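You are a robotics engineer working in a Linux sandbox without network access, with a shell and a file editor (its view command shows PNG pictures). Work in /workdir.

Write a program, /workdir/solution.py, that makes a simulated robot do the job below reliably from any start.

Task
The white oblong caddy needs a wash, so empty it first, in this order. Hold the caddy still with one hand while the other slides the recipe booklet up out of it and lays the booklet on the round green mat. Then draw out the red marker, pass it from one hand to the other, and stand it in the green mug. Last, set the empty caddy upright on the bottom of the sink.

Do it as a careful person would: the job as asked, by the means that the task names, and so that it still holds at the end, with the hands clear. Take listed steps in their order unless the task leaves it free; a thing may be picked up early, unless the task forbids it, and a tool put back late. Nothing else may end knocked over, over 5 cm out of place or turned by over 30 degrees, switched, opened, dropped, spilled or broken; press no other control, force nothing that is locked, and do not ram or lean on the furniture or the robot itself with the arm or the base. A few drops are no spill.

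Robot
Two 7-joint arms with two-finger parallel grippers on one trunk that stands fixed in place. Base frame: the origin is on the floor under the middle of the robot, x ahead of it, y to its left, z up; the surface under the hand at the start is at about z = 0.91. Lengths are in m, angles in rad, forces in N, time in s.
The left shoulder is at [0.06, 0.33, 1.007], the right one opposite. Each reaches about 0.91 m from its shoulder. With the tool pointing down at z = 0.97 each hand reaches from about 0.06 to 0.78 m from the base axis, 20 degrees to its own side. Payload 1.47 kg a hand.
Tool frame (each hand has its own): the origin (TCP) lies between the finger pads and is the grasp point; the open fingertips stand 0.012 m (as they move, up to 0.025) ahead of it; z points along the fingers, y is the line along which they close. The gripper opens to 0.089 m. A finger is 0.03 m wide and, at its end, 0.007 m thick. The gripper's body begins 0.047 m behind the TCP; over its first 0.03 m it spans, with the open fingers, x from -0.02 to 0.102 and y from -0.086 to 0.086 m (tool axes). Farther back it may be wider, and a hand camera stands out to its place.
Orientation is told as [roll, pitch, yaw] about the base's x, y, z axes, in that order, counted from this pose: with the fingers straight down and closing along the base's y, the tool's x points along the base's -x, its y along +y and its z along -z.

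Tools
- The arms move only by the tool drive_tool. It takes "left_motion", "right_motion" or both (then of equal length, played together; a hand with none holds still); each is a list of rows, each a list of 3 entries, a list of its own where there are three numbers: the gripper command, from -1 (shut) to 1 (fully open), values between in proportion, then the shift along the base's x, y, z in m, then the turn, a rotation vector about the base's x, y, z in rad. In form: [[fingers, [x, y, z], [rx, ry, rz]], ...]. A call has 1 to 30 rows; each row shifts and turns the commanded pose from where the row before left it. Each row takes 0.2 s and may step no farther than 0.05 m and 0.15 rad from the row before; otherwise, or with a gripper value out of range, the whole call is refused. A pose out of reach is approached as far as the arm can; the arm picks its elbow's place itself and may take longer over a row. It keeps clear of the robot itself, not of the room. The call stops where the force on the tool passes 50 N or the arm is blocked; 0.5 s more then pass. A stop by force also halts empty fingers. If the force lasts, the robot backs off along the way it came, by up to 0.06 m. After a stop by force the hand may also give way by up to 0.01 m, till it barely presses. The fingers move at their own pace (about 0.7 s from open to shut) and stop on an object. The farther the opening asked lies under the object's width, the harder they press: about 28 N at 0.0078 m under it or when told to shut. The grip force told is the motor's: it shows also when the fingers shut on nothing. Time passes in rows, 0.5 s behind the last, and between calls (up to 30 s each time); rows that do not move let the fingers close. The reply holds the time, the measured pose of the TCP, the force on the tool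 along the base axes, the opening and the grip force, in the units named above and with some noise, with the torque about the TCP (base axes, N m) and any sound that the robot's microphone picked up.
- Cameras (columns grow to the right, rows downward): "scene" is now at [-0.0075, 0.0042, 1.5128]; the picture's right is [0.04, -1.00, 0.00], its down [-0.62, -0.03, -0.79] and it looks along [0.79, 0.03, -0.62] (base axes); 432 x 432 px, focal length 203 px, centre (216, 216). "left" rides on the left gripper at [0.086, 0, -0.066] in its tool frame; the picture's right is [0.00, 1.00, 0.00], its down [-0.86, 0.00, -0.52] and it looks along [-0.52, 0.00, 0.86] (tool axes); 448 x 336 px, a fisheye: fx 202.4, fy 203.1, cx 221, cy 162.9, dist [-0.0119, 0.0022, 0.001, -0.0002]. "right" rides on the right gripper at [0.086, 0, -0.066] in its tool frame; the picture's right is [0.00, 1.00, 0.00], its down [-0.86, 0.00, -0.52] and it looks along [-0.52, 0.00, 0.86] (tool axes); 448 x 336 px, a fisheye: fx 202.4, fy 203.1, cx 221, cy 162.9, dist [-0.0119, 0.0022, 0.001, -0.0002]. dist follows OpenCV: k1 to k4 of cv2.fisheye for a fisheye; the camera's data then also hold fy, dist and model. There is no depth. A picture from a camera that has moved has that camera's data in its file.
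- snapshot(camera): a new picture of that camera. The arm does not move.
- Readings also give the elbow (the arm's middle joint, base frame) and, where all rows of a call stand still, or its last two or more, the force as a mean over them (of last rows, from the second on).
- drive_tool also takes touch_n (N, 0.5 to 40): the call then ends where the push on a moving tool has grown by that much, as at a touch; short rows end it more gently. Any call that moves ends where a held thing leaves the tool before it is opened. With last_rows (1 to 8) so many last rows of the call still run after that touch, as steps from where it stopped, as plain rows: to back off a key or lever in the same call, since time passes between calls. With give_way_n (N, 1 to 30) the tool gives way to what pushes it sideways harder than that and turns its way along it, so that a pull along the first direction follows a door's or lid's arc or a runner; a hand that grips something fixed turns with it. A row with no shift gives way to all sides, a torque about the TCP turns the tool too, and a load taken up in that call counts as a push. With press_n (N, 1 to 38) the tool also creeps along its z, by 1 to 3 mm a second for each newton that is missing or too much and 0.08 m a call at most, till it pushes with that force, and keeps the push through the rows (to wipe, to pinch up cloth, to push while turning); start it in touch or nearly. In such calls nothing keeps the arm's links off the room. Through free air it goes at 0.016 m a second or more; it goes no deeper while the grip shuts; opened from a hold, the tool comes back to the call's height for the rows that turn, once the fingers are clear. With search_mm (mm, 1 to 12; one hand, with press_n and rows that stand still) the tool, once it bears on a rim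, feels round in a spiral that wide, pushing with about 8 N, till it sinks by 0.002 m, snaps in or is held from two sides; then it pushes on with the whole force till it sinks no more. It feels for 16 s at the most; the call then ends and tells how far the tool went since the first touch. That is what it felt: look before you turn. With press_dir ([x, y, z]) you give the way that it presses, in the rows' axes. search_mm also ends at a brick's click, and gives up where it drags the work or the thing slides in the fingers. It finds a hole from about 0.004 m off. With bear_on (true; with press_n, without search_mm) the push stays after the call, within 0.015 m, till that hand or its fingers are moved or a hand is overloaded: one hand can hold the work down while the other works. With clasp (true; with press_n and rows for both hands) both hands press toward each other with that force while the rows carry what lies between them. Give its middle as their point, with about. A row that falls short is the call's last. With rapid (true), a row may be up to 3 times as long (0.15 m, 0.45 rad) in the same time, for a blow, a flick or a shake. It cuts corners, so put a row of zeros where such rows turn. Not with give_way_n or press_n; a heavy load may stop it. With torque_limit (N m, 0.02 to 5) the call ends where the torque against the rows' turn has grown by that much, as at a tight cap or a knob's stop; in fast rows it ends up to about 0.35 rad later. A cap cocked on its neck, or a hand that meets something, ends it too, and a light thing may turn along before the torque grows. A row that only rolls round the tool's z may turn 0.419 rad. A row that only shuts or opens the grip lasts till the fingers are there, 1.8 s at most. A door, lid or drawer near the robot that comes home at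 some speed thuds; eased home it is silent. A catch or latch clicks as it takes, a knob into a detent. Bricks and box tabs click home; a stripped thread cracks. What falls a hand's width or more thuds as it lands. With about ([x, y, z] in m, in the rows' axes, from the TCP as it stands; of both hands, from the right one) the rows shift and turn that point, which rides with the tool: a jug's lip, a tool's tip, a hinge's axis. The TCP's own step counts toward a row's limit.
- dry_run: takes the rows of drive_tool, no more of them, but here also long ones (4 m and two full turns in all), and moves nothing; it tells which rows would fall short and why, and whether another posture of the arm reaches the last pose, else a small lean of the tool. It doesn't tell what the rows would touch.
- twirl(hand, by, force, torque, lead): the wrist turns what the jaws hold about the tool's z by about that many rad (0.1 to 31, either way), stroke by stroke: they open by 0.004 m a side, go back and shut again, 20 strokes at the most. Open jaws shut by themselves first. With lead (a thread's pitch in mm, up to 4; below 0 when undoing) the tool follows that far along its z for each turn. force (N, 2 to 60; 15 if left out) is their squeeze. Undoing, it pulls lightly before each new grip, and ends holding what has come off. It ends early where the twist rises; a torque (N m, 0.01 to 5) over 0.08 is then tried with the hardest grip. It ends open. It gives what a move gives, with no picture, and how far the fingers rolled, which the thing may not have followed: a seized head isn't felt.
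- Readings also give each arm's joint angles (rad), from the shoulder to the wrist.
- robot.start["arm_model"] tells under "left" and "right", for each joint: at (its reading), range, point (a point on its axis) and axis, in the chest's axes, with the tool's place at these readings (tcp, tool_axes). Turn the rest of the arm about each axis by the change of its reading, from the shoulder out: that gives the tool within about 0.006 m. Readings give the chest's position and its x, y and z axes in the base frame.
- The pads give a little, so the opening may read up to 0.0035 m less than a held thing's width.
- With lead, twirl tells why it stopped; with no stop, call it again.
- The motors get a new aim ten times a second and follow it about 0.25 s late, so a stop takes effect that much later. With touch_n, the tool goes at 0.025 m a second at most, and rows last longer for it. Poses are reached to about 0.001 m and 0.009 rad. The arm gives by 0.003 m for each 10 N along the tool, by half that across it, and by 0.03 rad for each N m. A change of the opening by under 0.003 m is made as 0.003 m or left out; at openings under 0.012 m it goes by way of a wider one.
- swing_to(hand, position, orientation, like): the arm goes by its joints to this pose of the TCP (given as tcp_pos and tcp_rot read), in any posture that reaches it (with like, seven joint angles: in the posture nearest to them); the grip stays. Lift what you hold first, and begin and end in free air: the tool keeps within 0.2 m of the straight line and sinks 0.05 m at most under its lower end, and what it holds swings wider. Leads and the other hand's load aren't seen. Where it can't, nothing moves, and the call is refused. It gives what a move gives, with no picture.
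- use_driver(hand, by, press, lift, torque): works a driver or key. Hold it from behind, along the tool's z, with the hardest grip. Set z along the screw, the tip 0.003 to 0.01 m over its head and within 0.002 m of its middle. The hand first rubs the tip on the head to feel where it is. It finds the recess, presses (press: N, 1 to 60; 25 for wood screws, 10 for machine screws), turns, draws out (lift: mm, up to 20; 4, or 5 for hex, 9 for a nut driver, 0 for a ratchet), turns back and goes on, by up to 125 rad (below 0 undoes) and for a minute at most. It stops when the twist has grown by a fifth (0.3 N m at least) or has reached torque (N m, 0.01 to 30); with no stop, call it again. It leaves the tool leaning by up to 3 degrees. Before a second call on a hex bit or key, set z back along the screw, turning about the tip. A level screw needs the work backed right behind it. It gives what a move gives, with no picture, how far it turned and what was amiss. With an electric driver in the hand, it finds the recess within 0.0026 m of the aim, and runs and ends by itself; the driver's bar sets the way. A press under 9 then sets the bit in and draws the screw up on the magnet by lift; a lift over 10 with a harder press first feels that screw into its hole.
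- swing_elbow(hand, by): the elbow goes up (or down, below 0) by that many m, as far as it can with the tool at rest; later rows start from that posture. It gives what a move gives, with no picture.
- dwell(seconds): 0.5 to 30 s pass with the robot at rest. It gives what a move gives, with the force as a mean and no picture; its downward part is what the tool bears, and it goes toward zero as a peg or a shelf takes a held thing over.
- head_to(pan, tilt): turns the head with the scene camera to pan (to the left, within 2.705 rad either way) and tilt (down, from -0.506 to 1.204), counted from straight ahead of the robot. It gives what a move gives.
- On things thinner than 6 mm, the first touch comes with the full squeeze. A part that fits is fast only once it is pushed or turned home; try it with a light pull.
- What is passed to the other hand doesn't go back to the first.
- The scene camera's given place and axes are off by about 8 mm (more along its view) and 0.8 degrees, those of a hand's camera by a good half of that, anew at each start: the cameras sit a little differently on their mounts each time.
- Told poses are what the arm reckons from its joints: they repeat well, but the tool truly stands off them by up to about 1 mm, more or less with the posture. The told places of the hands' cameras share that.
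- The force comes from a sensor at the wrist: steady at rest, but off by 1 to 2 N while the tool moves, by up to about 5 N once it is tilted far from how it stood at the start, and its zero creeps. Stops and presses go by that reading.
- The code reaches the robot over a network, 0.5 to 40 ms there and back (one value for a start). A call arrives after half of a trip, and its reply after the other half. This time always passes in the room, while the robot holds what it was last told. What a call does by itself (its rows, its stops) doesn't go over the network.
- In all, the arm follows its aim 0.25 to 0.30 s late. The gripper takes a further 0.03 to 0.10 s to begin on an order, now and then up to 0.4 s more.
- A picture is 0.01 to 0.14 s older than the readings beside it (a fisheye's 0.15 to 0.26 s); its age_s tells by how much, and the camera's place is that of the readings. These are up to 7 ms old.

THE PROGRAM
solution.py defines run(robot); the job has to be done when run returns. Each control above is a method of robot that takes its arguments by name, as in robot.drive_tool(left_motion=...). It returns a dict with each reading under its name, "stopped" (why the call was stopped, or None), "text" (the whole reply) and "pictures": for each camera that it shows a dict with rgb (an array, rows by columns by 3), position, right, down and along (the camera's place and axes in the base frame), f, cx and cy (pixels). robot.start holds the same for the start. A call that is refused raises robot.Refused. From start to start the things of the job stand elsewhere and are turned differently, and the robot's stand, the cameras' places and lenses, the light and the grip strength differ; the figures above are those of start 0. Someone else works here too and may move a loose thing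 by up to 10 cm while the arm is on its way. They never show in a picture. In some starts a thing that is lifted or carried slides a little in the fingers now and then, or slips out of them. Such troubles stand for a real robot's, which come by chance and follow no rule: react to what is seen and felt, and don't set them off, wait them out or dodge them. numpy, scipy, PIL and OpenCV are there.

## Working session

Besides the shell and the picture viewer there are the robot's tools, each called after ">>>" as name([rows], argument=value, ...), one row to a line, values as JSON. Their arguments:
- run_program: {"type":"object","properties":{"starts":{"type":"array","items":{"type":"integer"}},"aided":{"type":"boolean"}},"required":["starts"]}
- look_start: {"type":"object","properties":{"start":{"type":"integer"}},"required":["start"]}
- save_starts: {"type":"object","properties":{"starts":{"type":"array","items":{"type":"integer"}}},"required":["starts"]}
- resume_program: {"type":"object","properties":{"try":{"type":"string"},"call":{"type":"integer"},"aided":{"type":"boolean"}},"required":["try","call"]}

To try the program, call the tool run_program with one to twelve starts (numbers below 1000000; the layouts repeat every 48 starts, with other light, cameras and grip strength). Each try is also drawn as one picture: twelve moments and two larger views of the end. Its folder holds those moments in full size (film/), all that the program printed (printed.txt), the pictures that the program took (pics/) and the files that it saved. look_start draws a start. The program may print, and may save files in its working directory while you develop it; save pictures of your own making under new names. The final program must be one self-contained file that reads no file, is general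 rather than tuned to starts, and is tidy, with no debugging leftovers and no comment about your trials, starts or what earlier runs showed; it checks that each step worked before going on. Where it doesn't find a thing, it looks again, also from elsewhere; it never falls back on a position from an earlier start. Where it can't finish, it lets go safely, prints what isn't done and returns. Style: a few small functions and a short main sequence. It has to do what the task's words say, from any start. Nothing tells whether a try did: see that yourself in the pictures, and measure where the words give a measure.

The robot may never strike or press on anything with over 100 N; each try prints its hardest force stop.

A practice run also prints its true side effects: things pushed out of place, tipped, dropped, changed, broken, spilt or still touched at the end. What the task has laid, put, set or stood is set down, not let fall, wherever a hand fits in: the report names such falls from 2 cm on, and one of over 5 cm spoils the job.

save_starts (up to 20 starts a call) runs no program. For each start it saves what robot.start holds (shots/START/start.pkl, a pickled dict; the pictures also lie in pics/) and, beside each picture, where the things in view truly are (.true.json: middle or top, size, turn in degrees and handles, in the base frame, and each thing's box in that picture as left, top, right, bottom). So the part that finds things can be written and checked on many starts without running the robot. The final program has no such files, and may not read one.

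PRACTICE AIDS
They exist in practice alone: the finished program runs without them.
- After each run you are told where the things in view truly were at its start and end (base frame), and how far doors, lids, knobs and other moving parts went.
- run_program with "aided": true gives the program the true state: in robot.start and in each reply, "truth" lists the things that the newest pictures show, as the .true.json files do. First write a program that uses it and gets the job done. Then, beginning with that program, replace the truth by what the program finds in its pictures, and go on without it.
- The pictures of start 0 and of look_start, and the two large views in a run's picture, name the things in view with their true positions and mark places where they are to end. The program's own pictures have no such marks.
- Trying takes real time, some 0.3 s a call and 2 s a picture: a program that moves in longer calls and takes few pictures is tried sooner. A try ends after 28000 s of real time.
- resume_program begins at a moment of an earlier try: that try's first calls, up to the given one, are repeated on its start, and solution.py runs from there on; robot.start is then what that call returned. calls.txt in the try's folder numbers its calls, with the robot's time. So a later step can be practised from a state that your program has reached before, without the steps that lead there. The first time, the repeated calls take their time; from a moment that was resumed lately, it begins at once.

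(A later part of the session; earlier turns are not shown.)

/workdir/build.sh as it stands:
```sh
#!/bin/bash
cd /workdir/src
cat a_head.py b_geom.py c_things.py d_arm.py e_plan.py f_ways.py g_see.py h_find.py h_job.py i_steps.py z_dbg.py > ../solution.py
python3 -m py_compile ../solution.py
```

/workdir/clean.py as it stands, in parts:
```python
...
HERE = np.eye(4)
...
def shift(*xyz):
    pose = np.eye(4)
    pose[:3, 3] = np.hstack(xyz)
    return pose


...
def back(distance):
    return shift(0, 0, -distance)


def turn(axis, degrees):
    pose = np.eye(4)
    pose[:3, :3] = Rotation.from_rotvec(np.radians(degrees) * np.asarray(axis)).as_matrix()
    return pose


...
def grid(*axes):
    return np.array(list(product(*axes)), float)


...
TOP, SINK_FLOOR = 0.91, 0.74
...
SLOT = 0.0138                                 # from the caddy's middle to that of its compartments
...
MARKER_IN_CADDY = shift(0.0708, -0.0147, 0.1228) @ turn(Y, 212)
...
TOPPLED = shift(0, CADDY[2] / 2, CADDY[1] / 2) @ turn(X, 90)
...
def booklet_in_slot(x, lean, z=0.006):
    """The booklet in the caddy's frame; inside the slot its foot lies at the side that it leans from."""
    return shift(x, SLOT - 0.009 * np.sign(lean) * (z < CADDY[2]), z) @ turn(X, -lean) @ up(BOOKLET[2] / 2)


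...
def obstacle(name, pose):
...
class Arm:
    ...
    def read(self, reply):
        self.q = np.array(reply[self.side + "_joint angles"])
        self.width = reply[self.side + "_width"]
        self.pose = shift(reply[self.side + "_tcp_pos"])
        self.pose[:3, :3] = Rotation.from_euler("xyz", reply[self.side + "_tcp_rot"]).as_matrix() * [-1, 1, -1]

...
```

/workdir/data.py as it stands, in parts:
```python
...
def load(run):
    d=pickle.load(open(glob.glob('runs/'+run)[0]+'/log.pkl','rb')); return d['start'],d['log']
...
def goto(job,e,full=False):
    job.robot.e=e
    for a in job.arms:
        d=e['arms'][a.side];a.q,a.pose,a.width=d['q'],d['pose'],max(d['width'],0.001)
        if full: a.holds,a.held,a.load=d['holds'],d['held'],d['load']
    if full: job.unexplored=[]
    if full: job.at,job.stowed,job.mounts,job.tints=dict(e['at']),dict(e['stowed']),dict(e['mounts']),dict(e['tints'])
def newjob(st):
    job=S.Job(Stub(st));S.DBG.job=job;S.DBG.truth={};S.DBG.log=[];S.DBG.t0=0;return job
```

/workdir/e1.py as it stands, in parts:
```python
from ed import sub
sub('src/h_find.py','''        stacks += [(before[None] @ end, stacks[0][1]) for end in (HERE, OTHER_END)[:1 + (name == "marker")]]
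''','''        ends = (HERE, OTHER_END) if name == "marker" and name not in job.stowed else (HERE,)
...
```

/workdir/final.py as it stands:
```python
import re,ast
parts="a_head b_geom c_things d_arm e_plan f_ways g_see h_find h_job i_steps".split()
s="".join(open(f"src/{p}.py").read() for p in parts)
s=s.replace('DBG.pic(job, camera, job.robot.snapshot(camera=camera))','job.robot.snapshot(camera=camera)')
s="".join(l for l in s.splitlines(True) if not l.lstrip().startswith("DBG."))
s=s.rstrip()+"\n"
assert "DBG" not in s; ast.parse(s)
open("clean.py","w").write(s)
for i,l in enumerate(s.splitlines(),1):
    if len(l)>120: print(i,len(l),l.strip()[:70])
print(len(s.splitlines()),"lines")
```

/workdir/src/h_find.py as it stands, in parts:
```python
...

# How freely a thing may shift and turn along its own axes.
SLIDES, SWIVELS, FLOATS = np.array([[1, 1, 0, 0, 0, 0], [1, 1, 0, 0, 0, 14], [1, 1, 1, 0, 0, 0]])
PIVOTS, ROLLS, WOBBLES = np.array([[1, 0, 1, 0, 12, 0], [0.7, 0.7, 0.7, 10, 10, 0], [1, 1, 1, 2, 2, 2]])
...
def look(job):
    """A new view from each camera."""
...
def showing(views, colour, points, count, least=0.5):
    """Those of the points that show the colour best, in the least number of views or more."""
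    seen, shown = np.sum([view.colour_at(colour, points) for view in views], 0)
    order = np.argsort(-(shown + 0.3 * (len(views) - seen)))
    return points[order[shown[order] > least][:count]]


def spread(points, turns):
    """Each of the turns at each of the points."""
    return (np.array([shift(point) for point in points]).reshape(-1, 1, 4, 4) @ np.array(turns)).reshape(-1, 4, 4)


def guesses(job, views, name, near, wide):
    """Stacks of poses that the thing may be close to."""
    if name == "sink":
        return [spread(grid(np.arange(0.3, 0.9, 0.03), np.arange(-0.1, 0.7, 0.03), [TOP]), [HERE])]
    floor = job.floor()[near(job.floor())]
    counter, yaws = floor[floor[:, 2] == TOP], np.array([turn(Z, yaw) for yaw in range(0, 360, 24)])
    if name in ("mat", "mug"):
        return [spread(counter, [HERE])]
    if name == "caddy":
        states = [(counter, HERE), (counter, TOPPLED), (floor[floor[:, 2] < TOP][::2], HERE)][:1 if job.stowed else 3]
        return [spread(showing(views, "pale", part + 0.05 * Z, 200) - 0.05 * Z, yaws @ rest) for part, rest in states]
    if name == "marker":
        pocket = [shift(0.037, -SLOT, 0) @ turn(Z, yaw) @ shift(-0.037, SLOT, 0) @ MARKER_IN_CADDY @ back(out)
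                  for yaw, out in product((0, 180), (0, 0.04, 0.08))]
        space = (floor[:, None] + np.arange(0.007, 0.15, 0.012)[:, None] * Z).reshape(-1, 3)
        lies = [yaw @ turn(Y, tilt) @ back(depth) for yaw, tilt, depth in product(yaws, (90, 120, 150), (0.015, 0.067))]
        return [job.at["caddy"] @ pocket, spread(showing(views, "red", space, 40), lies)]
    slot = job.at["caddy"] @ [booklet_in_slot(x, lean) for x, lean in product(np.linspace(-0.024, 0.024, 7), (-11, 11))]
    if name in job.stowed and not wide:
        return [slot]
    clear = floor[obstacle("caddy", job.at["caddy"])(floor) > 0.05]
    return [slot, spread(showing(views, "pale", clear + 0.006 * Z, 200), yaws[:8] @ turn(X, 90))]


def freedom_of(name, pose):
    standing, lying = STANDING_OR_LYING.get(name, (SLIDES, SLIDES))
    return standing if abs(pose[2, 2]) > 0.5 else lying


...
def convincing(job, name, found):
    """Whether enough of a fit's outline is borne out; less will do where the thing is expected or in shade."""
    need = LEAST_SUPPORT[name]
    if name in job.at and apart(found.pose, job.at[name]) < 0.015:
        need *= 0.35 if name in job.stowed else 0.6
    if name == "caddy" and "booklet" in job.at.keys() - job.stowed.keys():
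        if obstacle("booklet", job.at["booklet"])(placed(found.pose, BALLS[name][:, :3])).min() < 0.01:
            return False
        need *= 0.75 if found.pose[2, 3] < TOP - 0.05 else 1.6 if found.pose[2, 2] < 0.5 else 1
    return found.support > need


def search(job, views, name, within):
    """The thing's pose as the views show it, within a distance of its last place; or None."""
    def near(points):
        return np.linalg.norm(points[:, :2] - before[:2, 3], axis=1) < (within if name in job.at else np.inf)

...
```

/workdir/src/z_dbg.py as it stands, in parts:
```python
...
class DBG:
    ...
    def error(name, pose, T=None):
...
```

>>> run_program(starts=[215,216,217,218,219,220,221,222,223,224,226,227], aided=true)

```text
start 215: the program ran to its end; ended at 262 s after 113 calls; force stops 0; side effects: none; picture: runs/021_start215/film.png
truly, at the start (base frame, m): white recipe caddy middle [0.55, -0.091, 0.957], turned -68.0 degrees; recipe booklet middle [0.568, -0.071, 1.017], turned -68.0 degrees; green trivet top [0.515, -0.35, 0.916], turned 90.0 degrees; mug top [0.771, -0.066, 0.917], turned 70.0 degrees; sink bowl inside top [0.602, 0.325, 0.74], turned -90.0 degrees; marker cap middle [0.558, -0.15, 1.012], turned -68.0 degrees; silicone trivet middle [0.515, -0.35, 0.913], turned 90.0 degrees
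truly, at the end (base frame, m): white recipe caddy middle [0.561, 0.238, 0.787], turned -15.0 degrees; recipe booklet middle [0.513, -0.331, 0.919], turned -96.0 degrees; green trivet top [0.515, -0.35, 0.916], turned 90.0 degrees; mug top [0.771, -0.066, 0.917], turned 70.0 degrees; sink bowl inside top [0.602, 0.325, 0.74], turned -90.0 degrees; tap spout middle [0.759, 0.325, 1.182], turned to 0.0 degrees (shut 0.0, open 60.0); silicone trivet middle [0.515, -0.35, 0.913], turned 90.0 degrees
truly, parts that move: tap spout turns from 0 (shut) to 60 (open) degrees: 0 at the start, 0 to 0 on the way, 0 at the end; tap lever turns from 0 (shut) to 40 (open) degrees: -0 at the start, -0 to -0 on the way, -0 at the end; right sink counter sink cupboard door turns from 0 (shut) to 94 (open) degrees: 0 at the start, 0 to 0 on the way, 0 at the end

start 216: the program ran to its end; ended at 260 s after 104 calls; force stops 0; side effects: none; picture: runs/021_start216/film.png
truly, at the start (base frame, m): white recipe caddy middle [0.379, 0.006, 0.957], turned -9.0 degrees; recipe booklet middle [0.371, 0.031, 1.017], turned -9.0 degrees; green trivet top [0.405, -0.35, 0.916], turned 90.0 degrees; red marker middle [0.403, -0.013, 0.962], turned -9.0 degrees; sink bowl inside top [0.602, 0.325, 0.74], turned -90.0 degrees; marker cap middle [0.434, -0.018, 1.012], turned -9.0 degrees; silicone trivet middle [0.405, -0.35, 0.913], turned 90.0 degrees; mug middle [0.611, -0.014, 0.957], turned 98.0 degrees; tap spout middle [0.759, 0.325, 1.182], turned to 0.0 degrees (shut 0.0, open 60.0)
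truly, at the end (base frame, m): white recipe caddy middle [0.556, 0.244, 0.787], turned 0.0 degrees; recipe booklet middle [0.398, -0.325, 0.919], turned -176.0 degrees; green trivet top [0.405, -0.35, 0.916], turned 90.0 degrees; mug top [0.613, -0.032, 0.917], turned 98.0 degrees; sink bowl inside top [0.602, 0.325, 0.74], turned -90.0 degrees; silicone trivet middle [0.405, -0.35, 0.913], turned 90.0 degrees; marker cap middle [0.612, -0.036, 1.027], turned -105.0 degrees
truly, parts that move: tap spout turns from 0 (shut) to 60 (open) degrees: 0 at the start, 0 to 0 on the way, 0 at the end; tap lever turns from 0 (shut) to 40 (open) degrees: -0 at the start, -0 to -0 on the way, -0 at the end; right sink counter sink cupboard door turns from 0 (shut) to 94 (open) degrees: 0 at the start, 0 to 0 on the way, 0 at the end

start 217: the program ran to its end; ended at 336 s after 130 calls; force stops 0; side effects: none; picture: runs/021_start217/film.png
truly, at the start (base frame, m): white recipe caddy middle [0.538, -0.044, 0.957], turned 61.0 degrees; recipe booklet middle [0.512, -0.043, 1.017], turned 61.0 degrees; green trivet top [0.672, -0.3, 0.916], turned 90.0 degrees; mug top [0.888, -0.202, 0.917], turned 171.0 degrees; sink bowl inside top [0.652, 0.375, 0.74], turned -90.0 degrees; marker cap middle [0.579, -0.001, 1.012], turned 61.0 degrees
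truly, at the end (base frame, m): white recipe caddy middle [0.605, 0.29, 0.787], turned -180.0 degrees; recipe booklet middle [0.672, -0.294, 0.919], turned -2.0 degrees; green trivet top [0.672, -0.3, 0.916], turned 90.0 degrees; mug top [0.888, -0.202, 0.917], turned 171.0 degrees; sink bowl inside top [0.652, 0.375, 0.74], turned -90.0 degrees
truly, parts that move: tap lever turns from 0 (shut) to 40 (open) degrees: -0 at the start, -0 to -0 on the way, -0 at the end; tap spout turns from 0 (shut) to 60 (open) degrees: 0 at the start, 0 to 0 on the way, 0 at the end; right sink counter sink cupboard door turns from 0 (shut) to 94 (open) degrees: 0 at the start, 0 to 0 on the way, 0 at the end
Trying again: the left arm finds no free way

start 218: the program ran to its end; ended at 271 s after 111 calls; force stops 0; side effects: none; picture: runs/021_start218/film.png
truly, at the start (base frame, m): white recipe caddy middle [0.59, 0.027, 0.959], turned -179.0 degrees; recipe booklet middle [0.603, 0.0, 1.017], turned -179.0 degrees; green trivet top [0.415, -0.35, 0.916], turned 90.0 degrees; mug top [0.511, -0.166, 0.917], turned 49.0 degrees; sink bowl inside top [0.652, 0.325, 0.74], turned -90.0 degrees; marker cap middle [0.532, 0.035, 1.013], turned 180.0 degrees; mug middle [0.523, -0.152, 0.957], turned 49.0 degrees; silicone trivet middle [0.415, -0.35, 0.913], turned 90.0 degrees
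truly, at the end (base frame, m): white recipe caddy middle [0.609, 0.241, 0.787], turned 165.0 degrees; recipe booklet middle [0.423, -0.352, 0.919], turned 105.0 degrees; green trivet top [0.415, -0.35, 0.916], turned 90.0 degrees; red marker middle [0.52, -0.174, 0.966], turned 159.0 degrees; sink bowl inside top [0.652, 0.325, 0.74], turned -90.0 degrees; marker cap middle [0.532, -0.192, 1.021], turned 159.0 degrees; silicone trivet middle [0.415, -0.35, 0.913], turned 90.0 degrees; mug middle [0.523, -0.152, 0.957], turned 49.0 degrees
truly, parts that move: tap lever turns from 0 (shut) to 40 (open) degrees: -0 at the start, -0 to -0 on the way, -0 at the end; tap spout turns from 0 (shut) to 60 (open) degrees: 0 at the start, 0 to 0 on the way, 0 at the end; right sink counter sink cupboard door turns from 0 (shut) to 94 (open) degrees: 0 at the start, 0 to 0 on the way, 0 at the end

start 219: the program ran to its end; ended at 262 s after 103 calls; force stops 0; side effects: none; picture: runs/021_start219/film.png
truly, at the start (base frame, m): white recipe caddy middle [0.534, 0.02, 0.957], turned 0.0 degrees; recipe booklet middle [0.522, 0.044, 1.017], turned 0.0 degrees; green trivet top [0.437, -0.3, 0.916], turned 90.0 degrees; red marker middle [0.56, 0.005, 0.962], turned 0.0 degrees; mug top [0.741, -0.209, 0.917], turned -114.0 degrees; sink bowl inside top [0.652, 0.375, 0.74], turned -90.0 degrees; silicone trivet middle [0.437, -0.3, 0.913], turned 90.0 degrees; marker cap middle [0.592, 0.005, 1.012], turned 0.0 degrees
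truly, at the end (base frame, m): white recipe caddy middle [0.605, 0.295, 0.787], turned -30.0 degrees; recipe booklet middle [0.433, -0.293, 0.919], turned -4.0 degrees; green trivet top [0.437, -0.3, 0.916], turned 90.0 degrees; mug top [0.741, -0.209, 0.917], turned -114.0 degrees; sink bowl inside top [0.652, 0.375, 0.74], turned -90.0 degrees; silicone trivet middle [0.437, -0.3, 0.913], turned 90.0 degrees
truly, parts that move: tap spout turns from 0 (shut) to 60 (open) degrees: 0 at the start, 0 to 0 on the way, 0 at the end; tap lever turns from 0 (shut) to 40 (open) degrees: -0 at the start, -0 to -0 on the way, -0 at the end; right sink counter sink cupboard door turns from 0 (shut) to 94 (open) degrees: 0 at the start, 0 to 0 on the way, 0 at the end

start 220: the program ran to its end; ended at 266 s after 104 calls; force stops 0; side effects: none; picture: runs/021_start220/film.png
truly, at the start (base frame, m): white recipe caddy middle [0.434, -0.005, 0.957], turned 30.0 degrees; recipe booklet middle [0.412, 0.01, 1.017], turned 30.0 degrees; green trivet top [0.597, -0.3, 0.916], turned 90.0 degrees; red marker middle [0.464, -0.004, 0.962], turned 30.0 degrees; mug top [0.725, -0.079, 0.917], turned -3.0 degrees; sink bowl inside top [0.602, 0.375, 0.74], turned -90.0 degrees; marker cap middle [0.491, 0.011, 1.012], turned 30.0 degrees; silicone trivet middle [0.597, -0.3, 0.913], turned 90.0 degrees
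truly, at the end (base frame, m): white recipe caddy middle [0.556, 0.293, 0.787], turned 135.0 degrees; recipe booklet middle [0.604, -0.308, 0.919], turned -89.0 degrees; green trivet top [0.597, -0.3, 0.916], turned 90.0 degrees; mug top [0.725, -0.079, 0.917], turned -3.0 degrees; sink bowl inside top [0.602, 0.375, 0.74], turned -90.0 degrees; tap spout middle [0.759, 0.375, 1.182], turned to 0.0 degrees (shut 0.0, open 60.0)
truly, parts that move: tap spout turns from 0 (shut) to 60 (open) degrees: 0 at the start, 0 to 0 on the way, 0 at the end; tap lever turns from 0 (shut) to 40 (open) degrees: -0 at the start, -0 to -0 on the way, -0 at the end; right sink counter sink cupboard door turns from 0 (shut) to 94 (open) degrees: 0 at the start, 0 to 0 on the way, 0 at the end

start 221: the program ran to its end; ended at 267 s after 105 calls; force stops 0; side effects: none; picture: runs/021_start221/film.png
truly, at the start (base frame, m): white recipe caddy middle [0.619, -0.068, 0.957], turned -170.0 degrees; recipe booklet middle [0.635, -0.089, 1.017], turned -170.0 degrees; green trivet top [0.613, -0.35, 0.916], turned 90.0 degrees; mug top [0.819, -0.052, 0.917], turned -175.0 degrees; sink bowl inside top [0.602, 0.325, 0.74], turned -90.0 degrees; marker cap middle [0.56, -0.064, 1.012], turned -170.0 degrees; tap spout middle [0.759, 0.325, 1.182], turned to 0.0 degrees (shut 0.0, open 60.0)
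truly, at the end (base frame, m): white recipe caddy middle [0.555, 0.241, 0.787], turned -45.0 degrees; recipe booklet middle [0.612, -0.35, 0.919], turned -163.0 degrees; green trivet top [0.613, -0.35, 0.916], turned 90.0 degrees; mug top [0.819, -0.052, 0.917], turned -175.0 degrees; sink bowl inside top [0.602, 0.325, 0.74], turned -90.0 degrees; tap spout middle [0.759, 0.325, 1.182], turned to 0.0 degrees (shut 0.0, open 60.0)
truly, parts that move: tap spout turns from 0 (shut) to 60 (open) degrees: 0 at the start, 0 to 0 on the way, 0 at the end; tap lever turns from 0 (shut) to 40 (open) degrees: -0 at the start, -0 to -0 on the way, -0 at the end; right sink counter sink cupboard door turns from 0 (shut) to 94 (open) degrees: 0 at the start, 0 to 0 on the way, 0 at the end

start 222: the program ran to its end; ended at 256 s after 104 calls; force stops 0; side effects: none; picture: runs/021_start222/film.png
truly, at the start (base frame, m): white recipe caddy middle [0.579, 0.051, 0.957], turned -1.0 degrees; recipe booklet middle [0.567, 0.075, 1.017], turned -1.0 degrees; green trivet top [0.646, -0.25, 0.916], turned 90.0 degrees; mug top [0.79, -0.028, 0.917], turned -105.0 degrees; sink bowl inside top [0.652, 0.425, 0.74], turned -90.0 degrees; marker cap middle [0.636, 0.035, 1.012], turned -1.0 degrees
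truly, at the end (base frame, m): white recipe caddy middle [0.611, 0.345, 0.787], turned 0.0 degrees; recipe booklet middle [0.648, -0.245, 0.919], turned 17.0 degrees; green trivet top [0.646, -0.25, 0.916], turned 90.0 degrees; mug top [0.79, -0.028, 0.917], turned -105.0 degrees; sink bowl inside top [0.652, 0.425, 0.74], turned -90.0 degrees
truly, parts that move: tap spout turns from 0 (shut) to 60 (open) degrees: 0 at the start, 0 to 0 on the way, 0 at the end; tap lever turns from 0 (shut) to 40 (open) degrees: -0 at the start, -0 to -0 on the way, -0 at the end; right sink counter sink cupboard door turns from 0 (shut) to 94 (open) degrees: 0 at the start, 0 to 0 on the way, 0 at the end

start 223: the program ran to its end; ended at 320 s after 124 calls; force stops 0; side effects: none; picture: runs/021_start223/film.png
truly, at the start (base frame, m): white recipe caddy middle [0.6, -0.067, 0.957], turned -53.0 degrees; recipe booklet middle [0.612, -0.043, 1.017], turned -53.0 degrees; green trivet top [0.66, -0.3, 0.916], turned 90.0 degrees; mug top [0.823, -0.037, 0.917], turned -110.0 degrees; sink bowl inside top [0.652, 0.375, 0.74], turned -90.0 degrees; marker cap middle [0.623, -0.122, 1.012], turned -53.0 degrees
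truly, at the end (base frame, m): white recipe caddy middle [0.608, 0.293, 0.787], turned -15.0 degrees; recipe booklet middle [0.669, -0.301, 0.919], turned -18.0 degrees; green trivet top [0.66, -0.3, 0.916], turned 90.0 degrees; mug top [0.823, -0.037, 0.917], turned -110.0 degrees; sink bowl inside top [0.652, 0.375, 0.74], turned -90.0 degrees
truly, parts that move: tap spout turns from 0 (shut) to 60 (open) degrees: 0 at the start, 0 to 0 on the way, 0 at the end; tap lever turns from 0 (shut) to 40 (open) degrees: -0 at the start, -0 to -0 on the way, -0 at the end; right sink counter sink cupboard door turns from 0 (shut) to 94 (open) degrees: 0 at the start, 0 to 0 on the way, 0 at the end
Trying again: the left arm finds no free way

start 224: the program ran to its end; ended at 280 s after 107 calls; force stops 0; side effects: none; picture: runs/021_start224/film.png
truly, at the start (base frame, m): white recipe caddy middle [0.505, -0.036, 0.957], turned -175.0 degrees; recipe booklet middle [0.519, -0.058, 1.017], turned -175.0 degrees; green trivet top [0.5, -0.211, 0.916], turned 90.0 degrees; mug top [0.833, 0.018, 0.917], turned 144.0 degrees; sink bowl inside top [0.652, 0.425, 0.74], turned -90.0 degrees; marker cap middle [0.446, -0.027, 1.012], turned -174.0 degrees; silicone trivet middle [0.5, -0.211, 0.913], turned 90.0 degrees
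truly, at the end (base frame, m): white recipe caddy middle [0.604, 0.344, 0.787], turned -30.0 degrees; recipe booklet middle [0.489, -0.189, 0.919], turned -169.0 degrees; green trivet top [0.5, -0.211, 0.916], turned 90.0 degrees; mug top [0.833, 0.018, 0.917], turned 144.0 degrees; sink bowl inside top [0.652, 0.425, 0.74], turned -90.0 degrees; silicone trivet middle [0.5, -0.211, 0.913], turned 90.0 degrees
truly, parts that move: tap lever turns from 0 (shut) to 40 (open) degrees: -0 at the start, -0 to -0 on the way, -0 at the end; tap spout turns from 0 (shut) to 60 (open) degrees: 0 at the start, 0 to 0 on the way, 0 at the end; right sink counter sink cupboard door turns from 0 (shut) to 94 (open) degrees: 0 at the start, 0 to 0 on the way, 0 at the end

start 226: the program ran to its end; ended at 393 s after 145 calls; force stops 0; side effects: none; picture: runs/021_start226/film.png
truly, at the start (base frame, m): white recipe caddy middle [0.51, 0.098, 0.957], turned 1.0 degrees; recipe booklet middle [0.497, 0.121, 1.017], turned 1.0 degrees; green trivet top [0.5, -0.207, 0.916], turned 90.0 degrees; red marker middle [0.537, 0.084, 0.962], turned 1.0 degrees; mug top [0.696, 0.043, 0.917], turned -155.0 degrees; sink bowl inside top [0.652, 0.425, 0.74], turned -90.0 degrees; marker cap middle [0.568, 0.085, 1.012], turned 1.0 degrees; silicone trivet middle [0.5, -0.207, 0.913], turned 90.0 degrees; mug middle [0.68, 0.036, 0.957], turned -155.0 degrees
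truly, at the end (base frame, m): white recipe caddy middle [0.609, 0.508, 0.787], turned 15.0 degrees; recipe booklet middle [0.499, -0.198, 0.919], turned 175.0 degrees; green trivet top [0.5, -0.207, 0.916], turned 90.0 degrees; red marker middle [0.701, 0.056, 0.966], turned -25.0 degrees; sink bowl inside top [0.652, 0.425, 0.74], turned -90.0 degrees; silicone trivet middle [0.5, -0.207, 0.913], turned 90.0 degrees; marker cap middle [0.707, 0.075, 1.022], turned -25.0 degrees; mug middle [0.68, 0.036, 0.957], turned -155.0 degrees
truly, parts that move: tap spout turns from 0 (shut) to 60 (open) degrees: 0 at the start, 0 to 0 on the way, 0 at the end; tap lever turns from 0 (shut) to 40 (open) degrees: -0 at the start, -0 to -0 on the way, -0 at the end; kettle switch turns from 0 (shut) to 14 (open) degrees: 0 at the start, 0 to 0 on the way, 0 at the end; left sink counter sink cupboard door turns from 0 (shut) to 94 (open) degrees: 0 at the start, 0 to 0 on the way, 0 at the end
Trying again: the caddy slipped out of the left hand

start 227: the program ran to its end; ended at 262 s after 103 calls; force stops 0; side effects: none; picture: runs/021_start227/film.png
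truly, at the start (base frame, m): white recipe caddy middle [0.434, -0.019, 0.957], turned -143.0 degrees; recipe booklet middle [0.458, -0.03, 1.017], turned -143.0 degrees; green trivet top [0.528, -0.3, 0.916], turned 90.0 degrees; mug top [0.807, -0.024, 0.917], turned -167.0 degrees; sink bowl inside top [0.552, 0.375, 0.74], turned -90.0 degrees; marker cap middle [0.379, -0.042, 1.012], turned -143.0 degrees; silicone trivet middle [0.528, -0.3, 0.913], turned 90.0 degrees; tap spout middle [0.709, 0.375, 1.182], turned to 0.0 degrees (shut 0.0, open 60.0)
truly, at the end (base frame, m): white recipe caddy middle [0.504, 0.29, 0.787], turned -30.0 degrees; recipe booklet middle [0.529, -0.289, 0.919], turned 159.0 degrees; green trivet top [0.528, -0.3, 0.916], turned 90.0 degrees; mug top [0.807, -0.024, 0.917], turned -167.0 degrees; sink bowl inside top [0.552, 0.375, 0.74], turned -90.0 degrees; tap spout middle [0.709, 0.375, 1.182], turned to 0.0 degrees (shut 0.0, open 60.0); silicone trivet middle [0.528, -0.3, 0.913], turned 90.0 degrees
truly, parts that move: tap spout turns from 0 (shut) to 60 (open) degrees: 0 at the start, 0 to 0 on the way, 0 at the end; tap lever turns from 0 (shut) to 40 (open) degrees: -0 at the start, -0 to -0 on the way, -0 at the end; right sink counter sink cupboard door turns from 0 (shut) to 94 (open) degrees: 0 at the start, 0 to 0 on the way, 0 at the end
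```

```bash
cd /workdir; python3 summ.py 021 | cut -c1-190; grep -A42 "TROUBLE.*slipped" runs/021_start226/dbg.txt | grep -v "ways\|check" | cut -c1-130; grep -B12 -A14 "TROUBLE the right" runs/020_start204/dbg.txt | cut -c1-130
```

```text
021_start215 plans r13 l16 r15 r10 | -2 off19 3 red2.9 9
     L1 found mug 0.14 40:0.28 [ 0.787 -0.079  0.91 ] err [ 16. -13.]
     L12 MOVED white recipe caddy [0.55, -0.091, 0.957] -68.0 -> [0.472, -0.117, 0.957] -68.0
021_start216 plans r12 l15 r12 | 8 off23 0 red3.0 0
021_start217 plans r11 l16 r14 r9 | -6 off8 0 red2.1 0
     L7 TROUBLE the left arm finds no free way  <117.5 l n=14  p=[0.5677, 0.0161, 1.0883] w=0.0449 F=[0.0, 0.2, 0.9] q=[0.7, 0.2, -0.2, 1.6, 0.0, 1.1, -2.0]>
     L9 MOVED white recipe caddy [0.539, -0.045, 0.957] 61.0 -> [0.49, -0.057, 0.961] 91.0
     L9 MOVED white recipe caddy [0.49, -0.057, 0.961] 91.0 -> [0.44, -0.05, 0.957] 121.0
021_start218 plans r22 r58 l14 r14 | -6 off4 1 red3.0 0
     L2 MOVED white recipe caddy [0.59, 0.027, 0.959] -179.0 -> [0.591, 0.023, 0.958] -178.0
021_start219 plans r10 l16 r14 r9 | -8 off9 1 red2.9 0
     L8 found caddy 0.14 9:0.14 89:0.30 82:0.16 44:0.14 [ 0.534 -0.004  0.939] err [  1.  23. -18.  90.]
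021_start220 plans r9 l15 r14 | -2 off12 4 red3.0 5
     L3 found booklet 0.14 46:0.37 34:0.26 23:0.22 [0.442 0.    1.013] err [30. -9. -4. -4.]
021_start221 plans l17 r16 r10 | -7 off7 12 red2.8 0
     L4 found mug 0.14 72:0.32 72:0.32 53:0.22 [ 0.827 -0.038  0.91 ] err [ 8. 14.]
     L8 found marker 0 684:2.00 591:1.44 [0.4   0.002 1.109] err [-0.  4. 11.  4.]
     L9 found marker 0 -27:0.23 -27:0.23 [ 0.778 -0.088  1.197] err [-1. -1. 12.  3.]
021_start222 plans l17 r16 r10 | -7 off7 1 red2.9 0
021_start223 plans r11 r12 l15 r13 | 6 off13 7 red2.8 0
     L6 TROUBLE the left arm finds no free way  <111.4 l n=19  p=[0.3405, 0.3046, 1.269] w=0.0888 F=[-0.4, 0.3, -0.4] q=[0.3, -0.9, -0.5, 2.2, 0.6, 1.5, -2.0]>
     L8 MOVED white recipe caddy [0.599, -0.068, 0.957] -53.0 -> [0.521, -0.068, 0.959] -82.0
     L8 MOVED white recipe caddy [0.521, -0.068, 0.959] -82.0 -> [0.441, -0.049, 0.958] -112.0
021_start224 plans r11 l18 r16 r12 | -4 off25 -2 red2.5 0
021_start226 plans r10 l16 r15 | 0 off10 1 red2.8 0
     L12 233.5 l n=15 {'touch_n': 5} p=[0.6066, 0.5082, 0.9429] w=0.0151 F=[-0.3, 0.4, 0.0]  STOP stopped in row 7 (left hand): the held thing left the tool; t
     L12 TROUBLE the caddy slipped out of the left hand  <233.5 l n=15 {'touch_n': 5} p=[0.6066, 0.5082, 0.9429] w=0.0151 F=[-0.3, 0.4, 0.0] q=[2.0, -0.7, -2.0, 1.6, -0.6, 1.3, ->
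     L13 found caddy 0.14 -4:0.12 -40:0.06 -41:0.04 [0.51  0.415 0.74 ] err [-95. -93.   0.  14.]
     L15 found caddy inf 88:0.24 159:0.61 11:0.15 -76:0.04 -86:0.01 [ 0.435 -0.193  0.939] err [-124. -706.  152.   90.]
     L16 found caddy inf 73:0.25 122:0.52 -31:0.08 -35:0.07 -39:0.06 [ 0.541 -0.101  0.939] err [ -70. -655.  152.   90.]
021_start227 plans r9 l16 r13 r10 | -6 off16 2 red2.4 0
   # TROUBLE the caddy slipped out of the left hand
 234.7 l n=1  p=[0.6065, 0.508, 0.943] w=0.0404 F=[-0.3, 0.1, -0.1] q=[2.0, -0.7, -2.0, 1.6, -0.6, 1.3, -1.8]  
 236.7 l n=7  p=[0.6061, 0.5071, 1.0131] w=0.0404 F=[-0.2, 0.3, -0.3] q=[2.0, -0.6, -2.0, 1.4, -0.6, 1.5, -1.8]  
   # plan left 25 1.1
 243.0 l n=24  p=[0.3616, 0.2956, 1.288] w=0.0888 F=[-0.9, 1.3, 1.5] q=[1.1, -0.9, -0.7, 1.7, 0.1, 1.7, -2.2]  
   # plan right 24 0.3
 245.1 r n=2  p=[0.3266, -0.2407, 1.2898] w=0.0888 F=[0.7, 0.1, -0.1] q=[0.4, -0.8, 0.2, 1.9, -0.4, 1.6, 2.1]  
   look 13 regroup
   found caddy 0.14 -4:0.12 -40:0.06 -41:0.04 [0.51  0.415 0.74 ] err [-95. -93.   0.  14.]
   # plan left 38 -14.8
 255.6 l n=17  p=[0.5158, 0.4262, 1.2229] w=0.0888 F=[-1.9, 0.5, 1.5] q=[1.2, -0.5, -1.4, 1.5, 0.3, 1.6, -1.4]  
 259.5 l n=17  p=[0.5925, 0.5972, 1.0782] w=0.0888 F=[-1.2, 1.4, 1.5] q=[1.7, -0.5, -2.1, 1.5, 0.2, 1.2, -0.4]  
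   # plan right 85 -20.6
 266.8 r n=28  p=[0.4803, 0.4065, 1.1011] w=0.0888 F=[1.0, -0.5, 0.0] q=[0.9, 0.9, 0.3, 0.9, -1.0, 0.6, 0.7]  
   look 14 regroup/locate
   found caddy 0.28 37:0.15 -87:0.09 -138:0.04 [0.607 0.507 0.74 ] err [ 2. -1.  0. -1.]
   # plan left 57 -21.5
 279.3 l n=23  p=[0.4747, 0.2403, 1.5327] w=0.0888 F=[-2.1, 1.6, 1.8] q=[1.3, -0.1, -1.3, 0.7, 0.4, 1.6, -1.0]  
 284.5 l n=23  p=[0.4787, -0.1592, 1.1567] w=0.0888 F=[-1.0, 0.6, 1.3] q=[1.2, 0.3, -0.6, 1.4, 0.6, 1.1, -2.0]  
   look 15 regroup/locate
   found caddy inf 88:0.24 159:0.61 11:0.15 -76:0.04 -86:0.01 [ 0.435 -0.193  0.939] err [-124. -706.  152.   90.]
   # plan left 31 -18.7
 307.3 l n=30  p=[0.4291, 0.4632, 1.2212] w=0.0888 F=[-2.5, 1.5, 2.3] q=[0.5, -0.8, -1.0, 2.1, 0.6, 1.3, -1.4]  
   # plan right 72 -13.5
 314.9 r n=27  p=[0.3935, 0.0031, 1.1466] w=0.0888 F=[0.7, 0.0, 0.0] q=[0.6, -0.4, 0.3, 2.2, -0.5, 0.9, 2.7]  
   look 16 regroup/locate
   found caddy inf 73:0.25 122:0.52 -31:0.08 -35:0.07 -39:0.06 [ 0.541 -0.101  0.939] err [ -70. -655.  152.   90.]
   found mat 0.14 151:0.42 151:0.42 149:0.41 [ 0.5   -0.207  0.91 ] err [ 0. -0.]
   found mug 0.14 149:0.42 148:0.42 148:0.42 [0.696 0.04  0.91 ] err [-0. -3.]
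   found booklet 0.14 483:0.98 481:0.97 483:0.97 [ 0.497 -0.198  0.922] err [-2.  0.  3. -0.]
   found marker 0.14 153:0.90 145:0.93 180:0.97 -87:-0.16 [0.697 0.04  0.92 ] err [-5. -3.  2.  3.]
   # plan left 7 2.6
 338.3 l n=30  p=[0.6067, 0.5091, 1.0068] w=0.0888 F=[-0.2, 0.2, -0.1] q=[0.5, 0.6, -1.1, 1.5, 0.5, 1.4, 0.7]  
   look 17 caddy_to_sink/lift_caddy/lift_caddy/pick
  56.4 r n=18  p=[0.6565, -0.1139, 1.1566] w=0.0801 F=[-0.1, -0.7, -0.1] q=[0.7, 0.2, -0.3, 1.5, -0.2, 1.0, 0.3]  
   look 3 booklet_to_mat/pick
   # check mat 117 1.02
   # check mug 830 0.37
   # check caddy 3222 0.42
   found booklet 0.14 284:0.66 290:0.67 280:0.65 [ 0.72  -0.124  1.017] err [ 1.  1.  0. -0.]
   # reach booklet 0.0012 [1.22883818]
  58.5 r n=2  p=[0.6565, -0.1138, 1.1557] w=0.0801 F=[0.0, -0.5, 0.0] q=[0.7, 0.2, -0.3, 1.4, -0.2, 1.0, 0.3]  
  61.6 r n=4 {'touch_n': 6} p=[0.6886, -0.1191, 1.1003] w=0.0801 F=[-0.1, -0.6, 0.0] q=[0.7, 0.3, -0.4, 1.5, -0.2, 0.9, 0.3]  
  63.0 r n=1  p=[0.6886, -0.1191, 1.1004] w=0.0059 F=[0.0, -0.7, 0.2] q=[0.7, 0.3, -0.4, 1.5, -0.2, 0.9, 0.3]  
  66.1 r n=13  p=[0.6889, -0.1227, 1.2441] w=0.0059 F=[0.1, -0.6, -1.1] q=[0.6, 0.5, -0.4, 0.8, 0.0, 1.4, 0.1]  
   # ways 0 0 inf
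   # TROUBLE the right arm finds no free way
  67.7 l n=1  p=[0.6743, -0.1549, 0.9698] w=0.0823 F=[-0.9, -0.4, -0.4] q=[0.7, 0.9, 0.4, 1.3, -1.8, 1.1, 2.0]  
  69.7 l n=7  p=[0.6073, -0.1653, 0.9899] w=0.0829 F=[-0.3, -0.4, -0.4] q=[0.7, 0.7, 0.4, 1.4, -1.7, 1.2, 2.0]  
   # ways 84 84 0.8
   # plan left 28 1.2
  75.3 l n=23  p=[0.323, 0.2329, 1.2958] w=0.0889 F=[-0.1, -0.1, -0.2] q=[0.5, -0.8, 0.1, 1.9, -0.3, 1.6, 2.1]  
   look 4 regroup
   found booklet 0 -8:0.27 -8:0.28 [ 0.72  -0.125  1.161] err [ 1. -0.  0.  0.]
   found caddy 0.14 287:0.36 287:0.36 211:0.29 [ 0.737 -0.148  0.91 ] err [ 3. -2.  0. -0.]
   found mat 0.14 248:0.92 249:0.92 247:0.89 [ 0.546 -0.299  0.91 ] err [1. 1.]
   found mug 0.14 100:0.39 100:0.39 61:0.24 [ 0.842 -0.291  0.91 ] err [ 8. -3.]
   found marker 0.14 33:0.32 52:0.69 35:0.33 33:0.31 [ 0.801 -0.179  0.91 ] err [  -6.  -25. -121.   66.]
   # ways 100 100 6.4
   # plan right 23 7.9
  88.2 r n=16  p=[0.5544, -0.3279, 1.1212] w=0.0059 F=[-1.4, 0.2, -2.4] q=[0.2, 0.0, -0.6, 1.8, 0.8, 1.5, -0.2]  
```

```bash
cd /workdir; grep -A22 "look 17 " runs/021_start226/dbg.txt | grep "found\|look\|reach" | cut -c1-130; python3 - <<'EOF'
from ed import sub
f='src/h_find.py'
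s=open(f).read();a=s.index('def guesses(');b=s.index('def freedom_of(')
s=s[:a]+'''def caddy_guesses(job, views, floor, wide):
    """Standing on the counter; if it may have fallen, also on its side there, or in the sink."""
    counter, bowl = floor[floor[:, 2] == TOP], floor[floor[:, 2] < TOP][::2]
    states = [(counter, HERE)]
    if not job.stowed and (wide or abs(job.at["caddy"][2, 3] - TOP) > 0.005):
        states += [(counter, TOPPLED), (bowl, HERE)]
    return [spread(showing(views, "pale", part + 0.05 * Z, 200) - 0.05 * Z, YAWS @ rest) for part, rest in states]


def booklet_guesses(job, views, floor):
    """In its slot, and lying flat."""
    slot = [booklet_in_slot(x, lean) for x, lean in product(np.linspace(-0.024, 0.024, 7), (-11, 11))]
    clear = floor[obstacle("caddy", job.at["caddy"])(floor) > 0.05]
    return [job.at["caddy"] @ slot, spread(showing(views, "pale", clear + 0.006 * Z, 200), YAWS[:8] @ turn(X, 90))]


def marker_guesses(job, views, floor):
    """In its pocket, and wherever else there is red."""
    pocket = [shift(0.037, -SLOT, 0) @ turn(Z, yaw) @ shift(-0.037, SLOT, 0) @ MARKER_IN_CADDY @ back(out)
              for yaw, out in product((0, 180), (0, 0.04, 0.08))]
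    space = (floor[:, None] + np.arange(0.007, 0.15, 0.012)[:, None] * Z).reshape(-1, 3)
    lies = [yaw @ turn(Y, tilt) @ back(depth) for yaw, tilt, depth in product(YAWS, (90, 120, 150), (0.015, 0.067))]
    return [job.at["caddy"] @ pocket, spread(showing(views, "red", space, 40), lies)]


def guesses(job, views, name, near, wide):
    """Stacks of poses that the thing may be close to."""
    if name == "sink":
        return [spread(grid(np.arange(0.3, 0.9, 0.03), np.arange(-0.1, 0.7, 0.03), [TOP]), [HERE])]
    floor = job.floor()[near(job.floor())]
    if name in ("mat", "mug"):
        return [spread(floor[floor[:, 2] == TOP], [HERE])]
    if name == "caddy":
        return caddy_guesses(job, views, floor, wide)
    inside, outside = (booklet_guesses if name == "booklet" else marker_guesses)(job, views, floor)
    return [inside] if name in job.stowed and not wide else [inside, outside]


'''+s[b:]
s=s.replace('''
# How freely''','''YAWS = np.array([turn(Z, yaw) for yaw in range(0, 360, 24)])

# How freely''')
s=s.replace("need *= 0.75 if","need *= 0.62 if")
open(f,'w').write(s)
EOF
./build.sh; python3 final.py
cat > r20.py <<'EOF'
from data import *
S.DBG.pic=lambda j,c,r:r
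for run,i,names in (('021_start226',13,['caddy']),('021_start226',14,['caddy']),('021_start219',8,['caddy']),('020_start204',4,['marker']),('019_start195',8,['marker']),('019_start160',14,['marker']),('019_start208',19,['caddy'])):
    st,L=load(run);job=newjob(st);e=L[i];goto(job,e,True);S.DBG.fresh=e['fresh'];v=S.look(job);print(run,i,e['tag'],list(job.stowed))
    for n in names:
        p=S.search(job,v,n,S.NEAR if i!=14 or n!='caddy' else .28);print('  ->',None if p is None else S.DBG.error(n,p))
EOF
python3 r20.py
```

```text
   look 17 caddy_to_sink/lift_caddy/lift_caddy/pick
   found caddy 0.14 118:0.22 -97:0.08 -84:0.07 [0.608 0.507 0.74 ] err [ 3. -1.  0. -0.]
   # reach caddy 0.1378 [inf]
   look 18 caddy_to_sink/lift_caddy/lift_caddy/pick
   found caddy 0.14 173:0.20 177:0.21 140:0.18 [0.607 0.506 0.74 ] err [ 2. -2.  0. -1.]
   # reach caddy 0.0023 [1.94906272]
1409 lines
021_start226 13 regroup []
   found caddy 0.14 -5:0.12 -46:0.06 -41:0.04 [0.51  0.412 0.74 ] err [-95. -96.   0.  15.]
  -> None
021_start226 14 regroup/locate []
   found caddy 0.28 16:0.13 -55:0.10 -138:0.04 [0.611 0.519 0.74 ] err [ 6. 11.  0. -1.]
  -> None
021_start219 8 marker_to_mug/pass_marker []
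   found caddy 0.14 9:0.14 81:0.16 44:0.14 [0.533 0.021 0.91 ] err [-1.  1. -0.  0.]
  -> [-1.  1. -0.  0.]
020_start204 4 regroup ['marker']
   found marker 0.14 32:0.55 28:0.34 -0:0.18 [ 0.814 -0.149  1.062] err [ 7.  4. 31. 28.]
  -> [ 7.  4. 31. 28.]
019_start195 8 regroup []
   found marker 0.14 235:1.29 236:1.30 -29:0.27 29:0.48 -49:0.01 [0.369 0.031 1.041] err [ 0.  1. -3.  2.]
  -> [ 0.  1. -3.  2.]
019_start160 14 regroup ['marker']
   found marker 0.14 154:1.00 115:0.79 -83:-0.11 [ 0.396 -0.017  1.052] err [-2.  4.  4.  6.]
  -> [-2.  4.  4.  6.]
019_start208 19 regroup []
   found caddy 0.14 221:0.31 110:0.38 -72:0.10 -98:0.05 [ 0.425 -0.103  0.91 ] err [ 1. -3.  0.  1.]
  -> [ 1. -3.  0.  1.]
```

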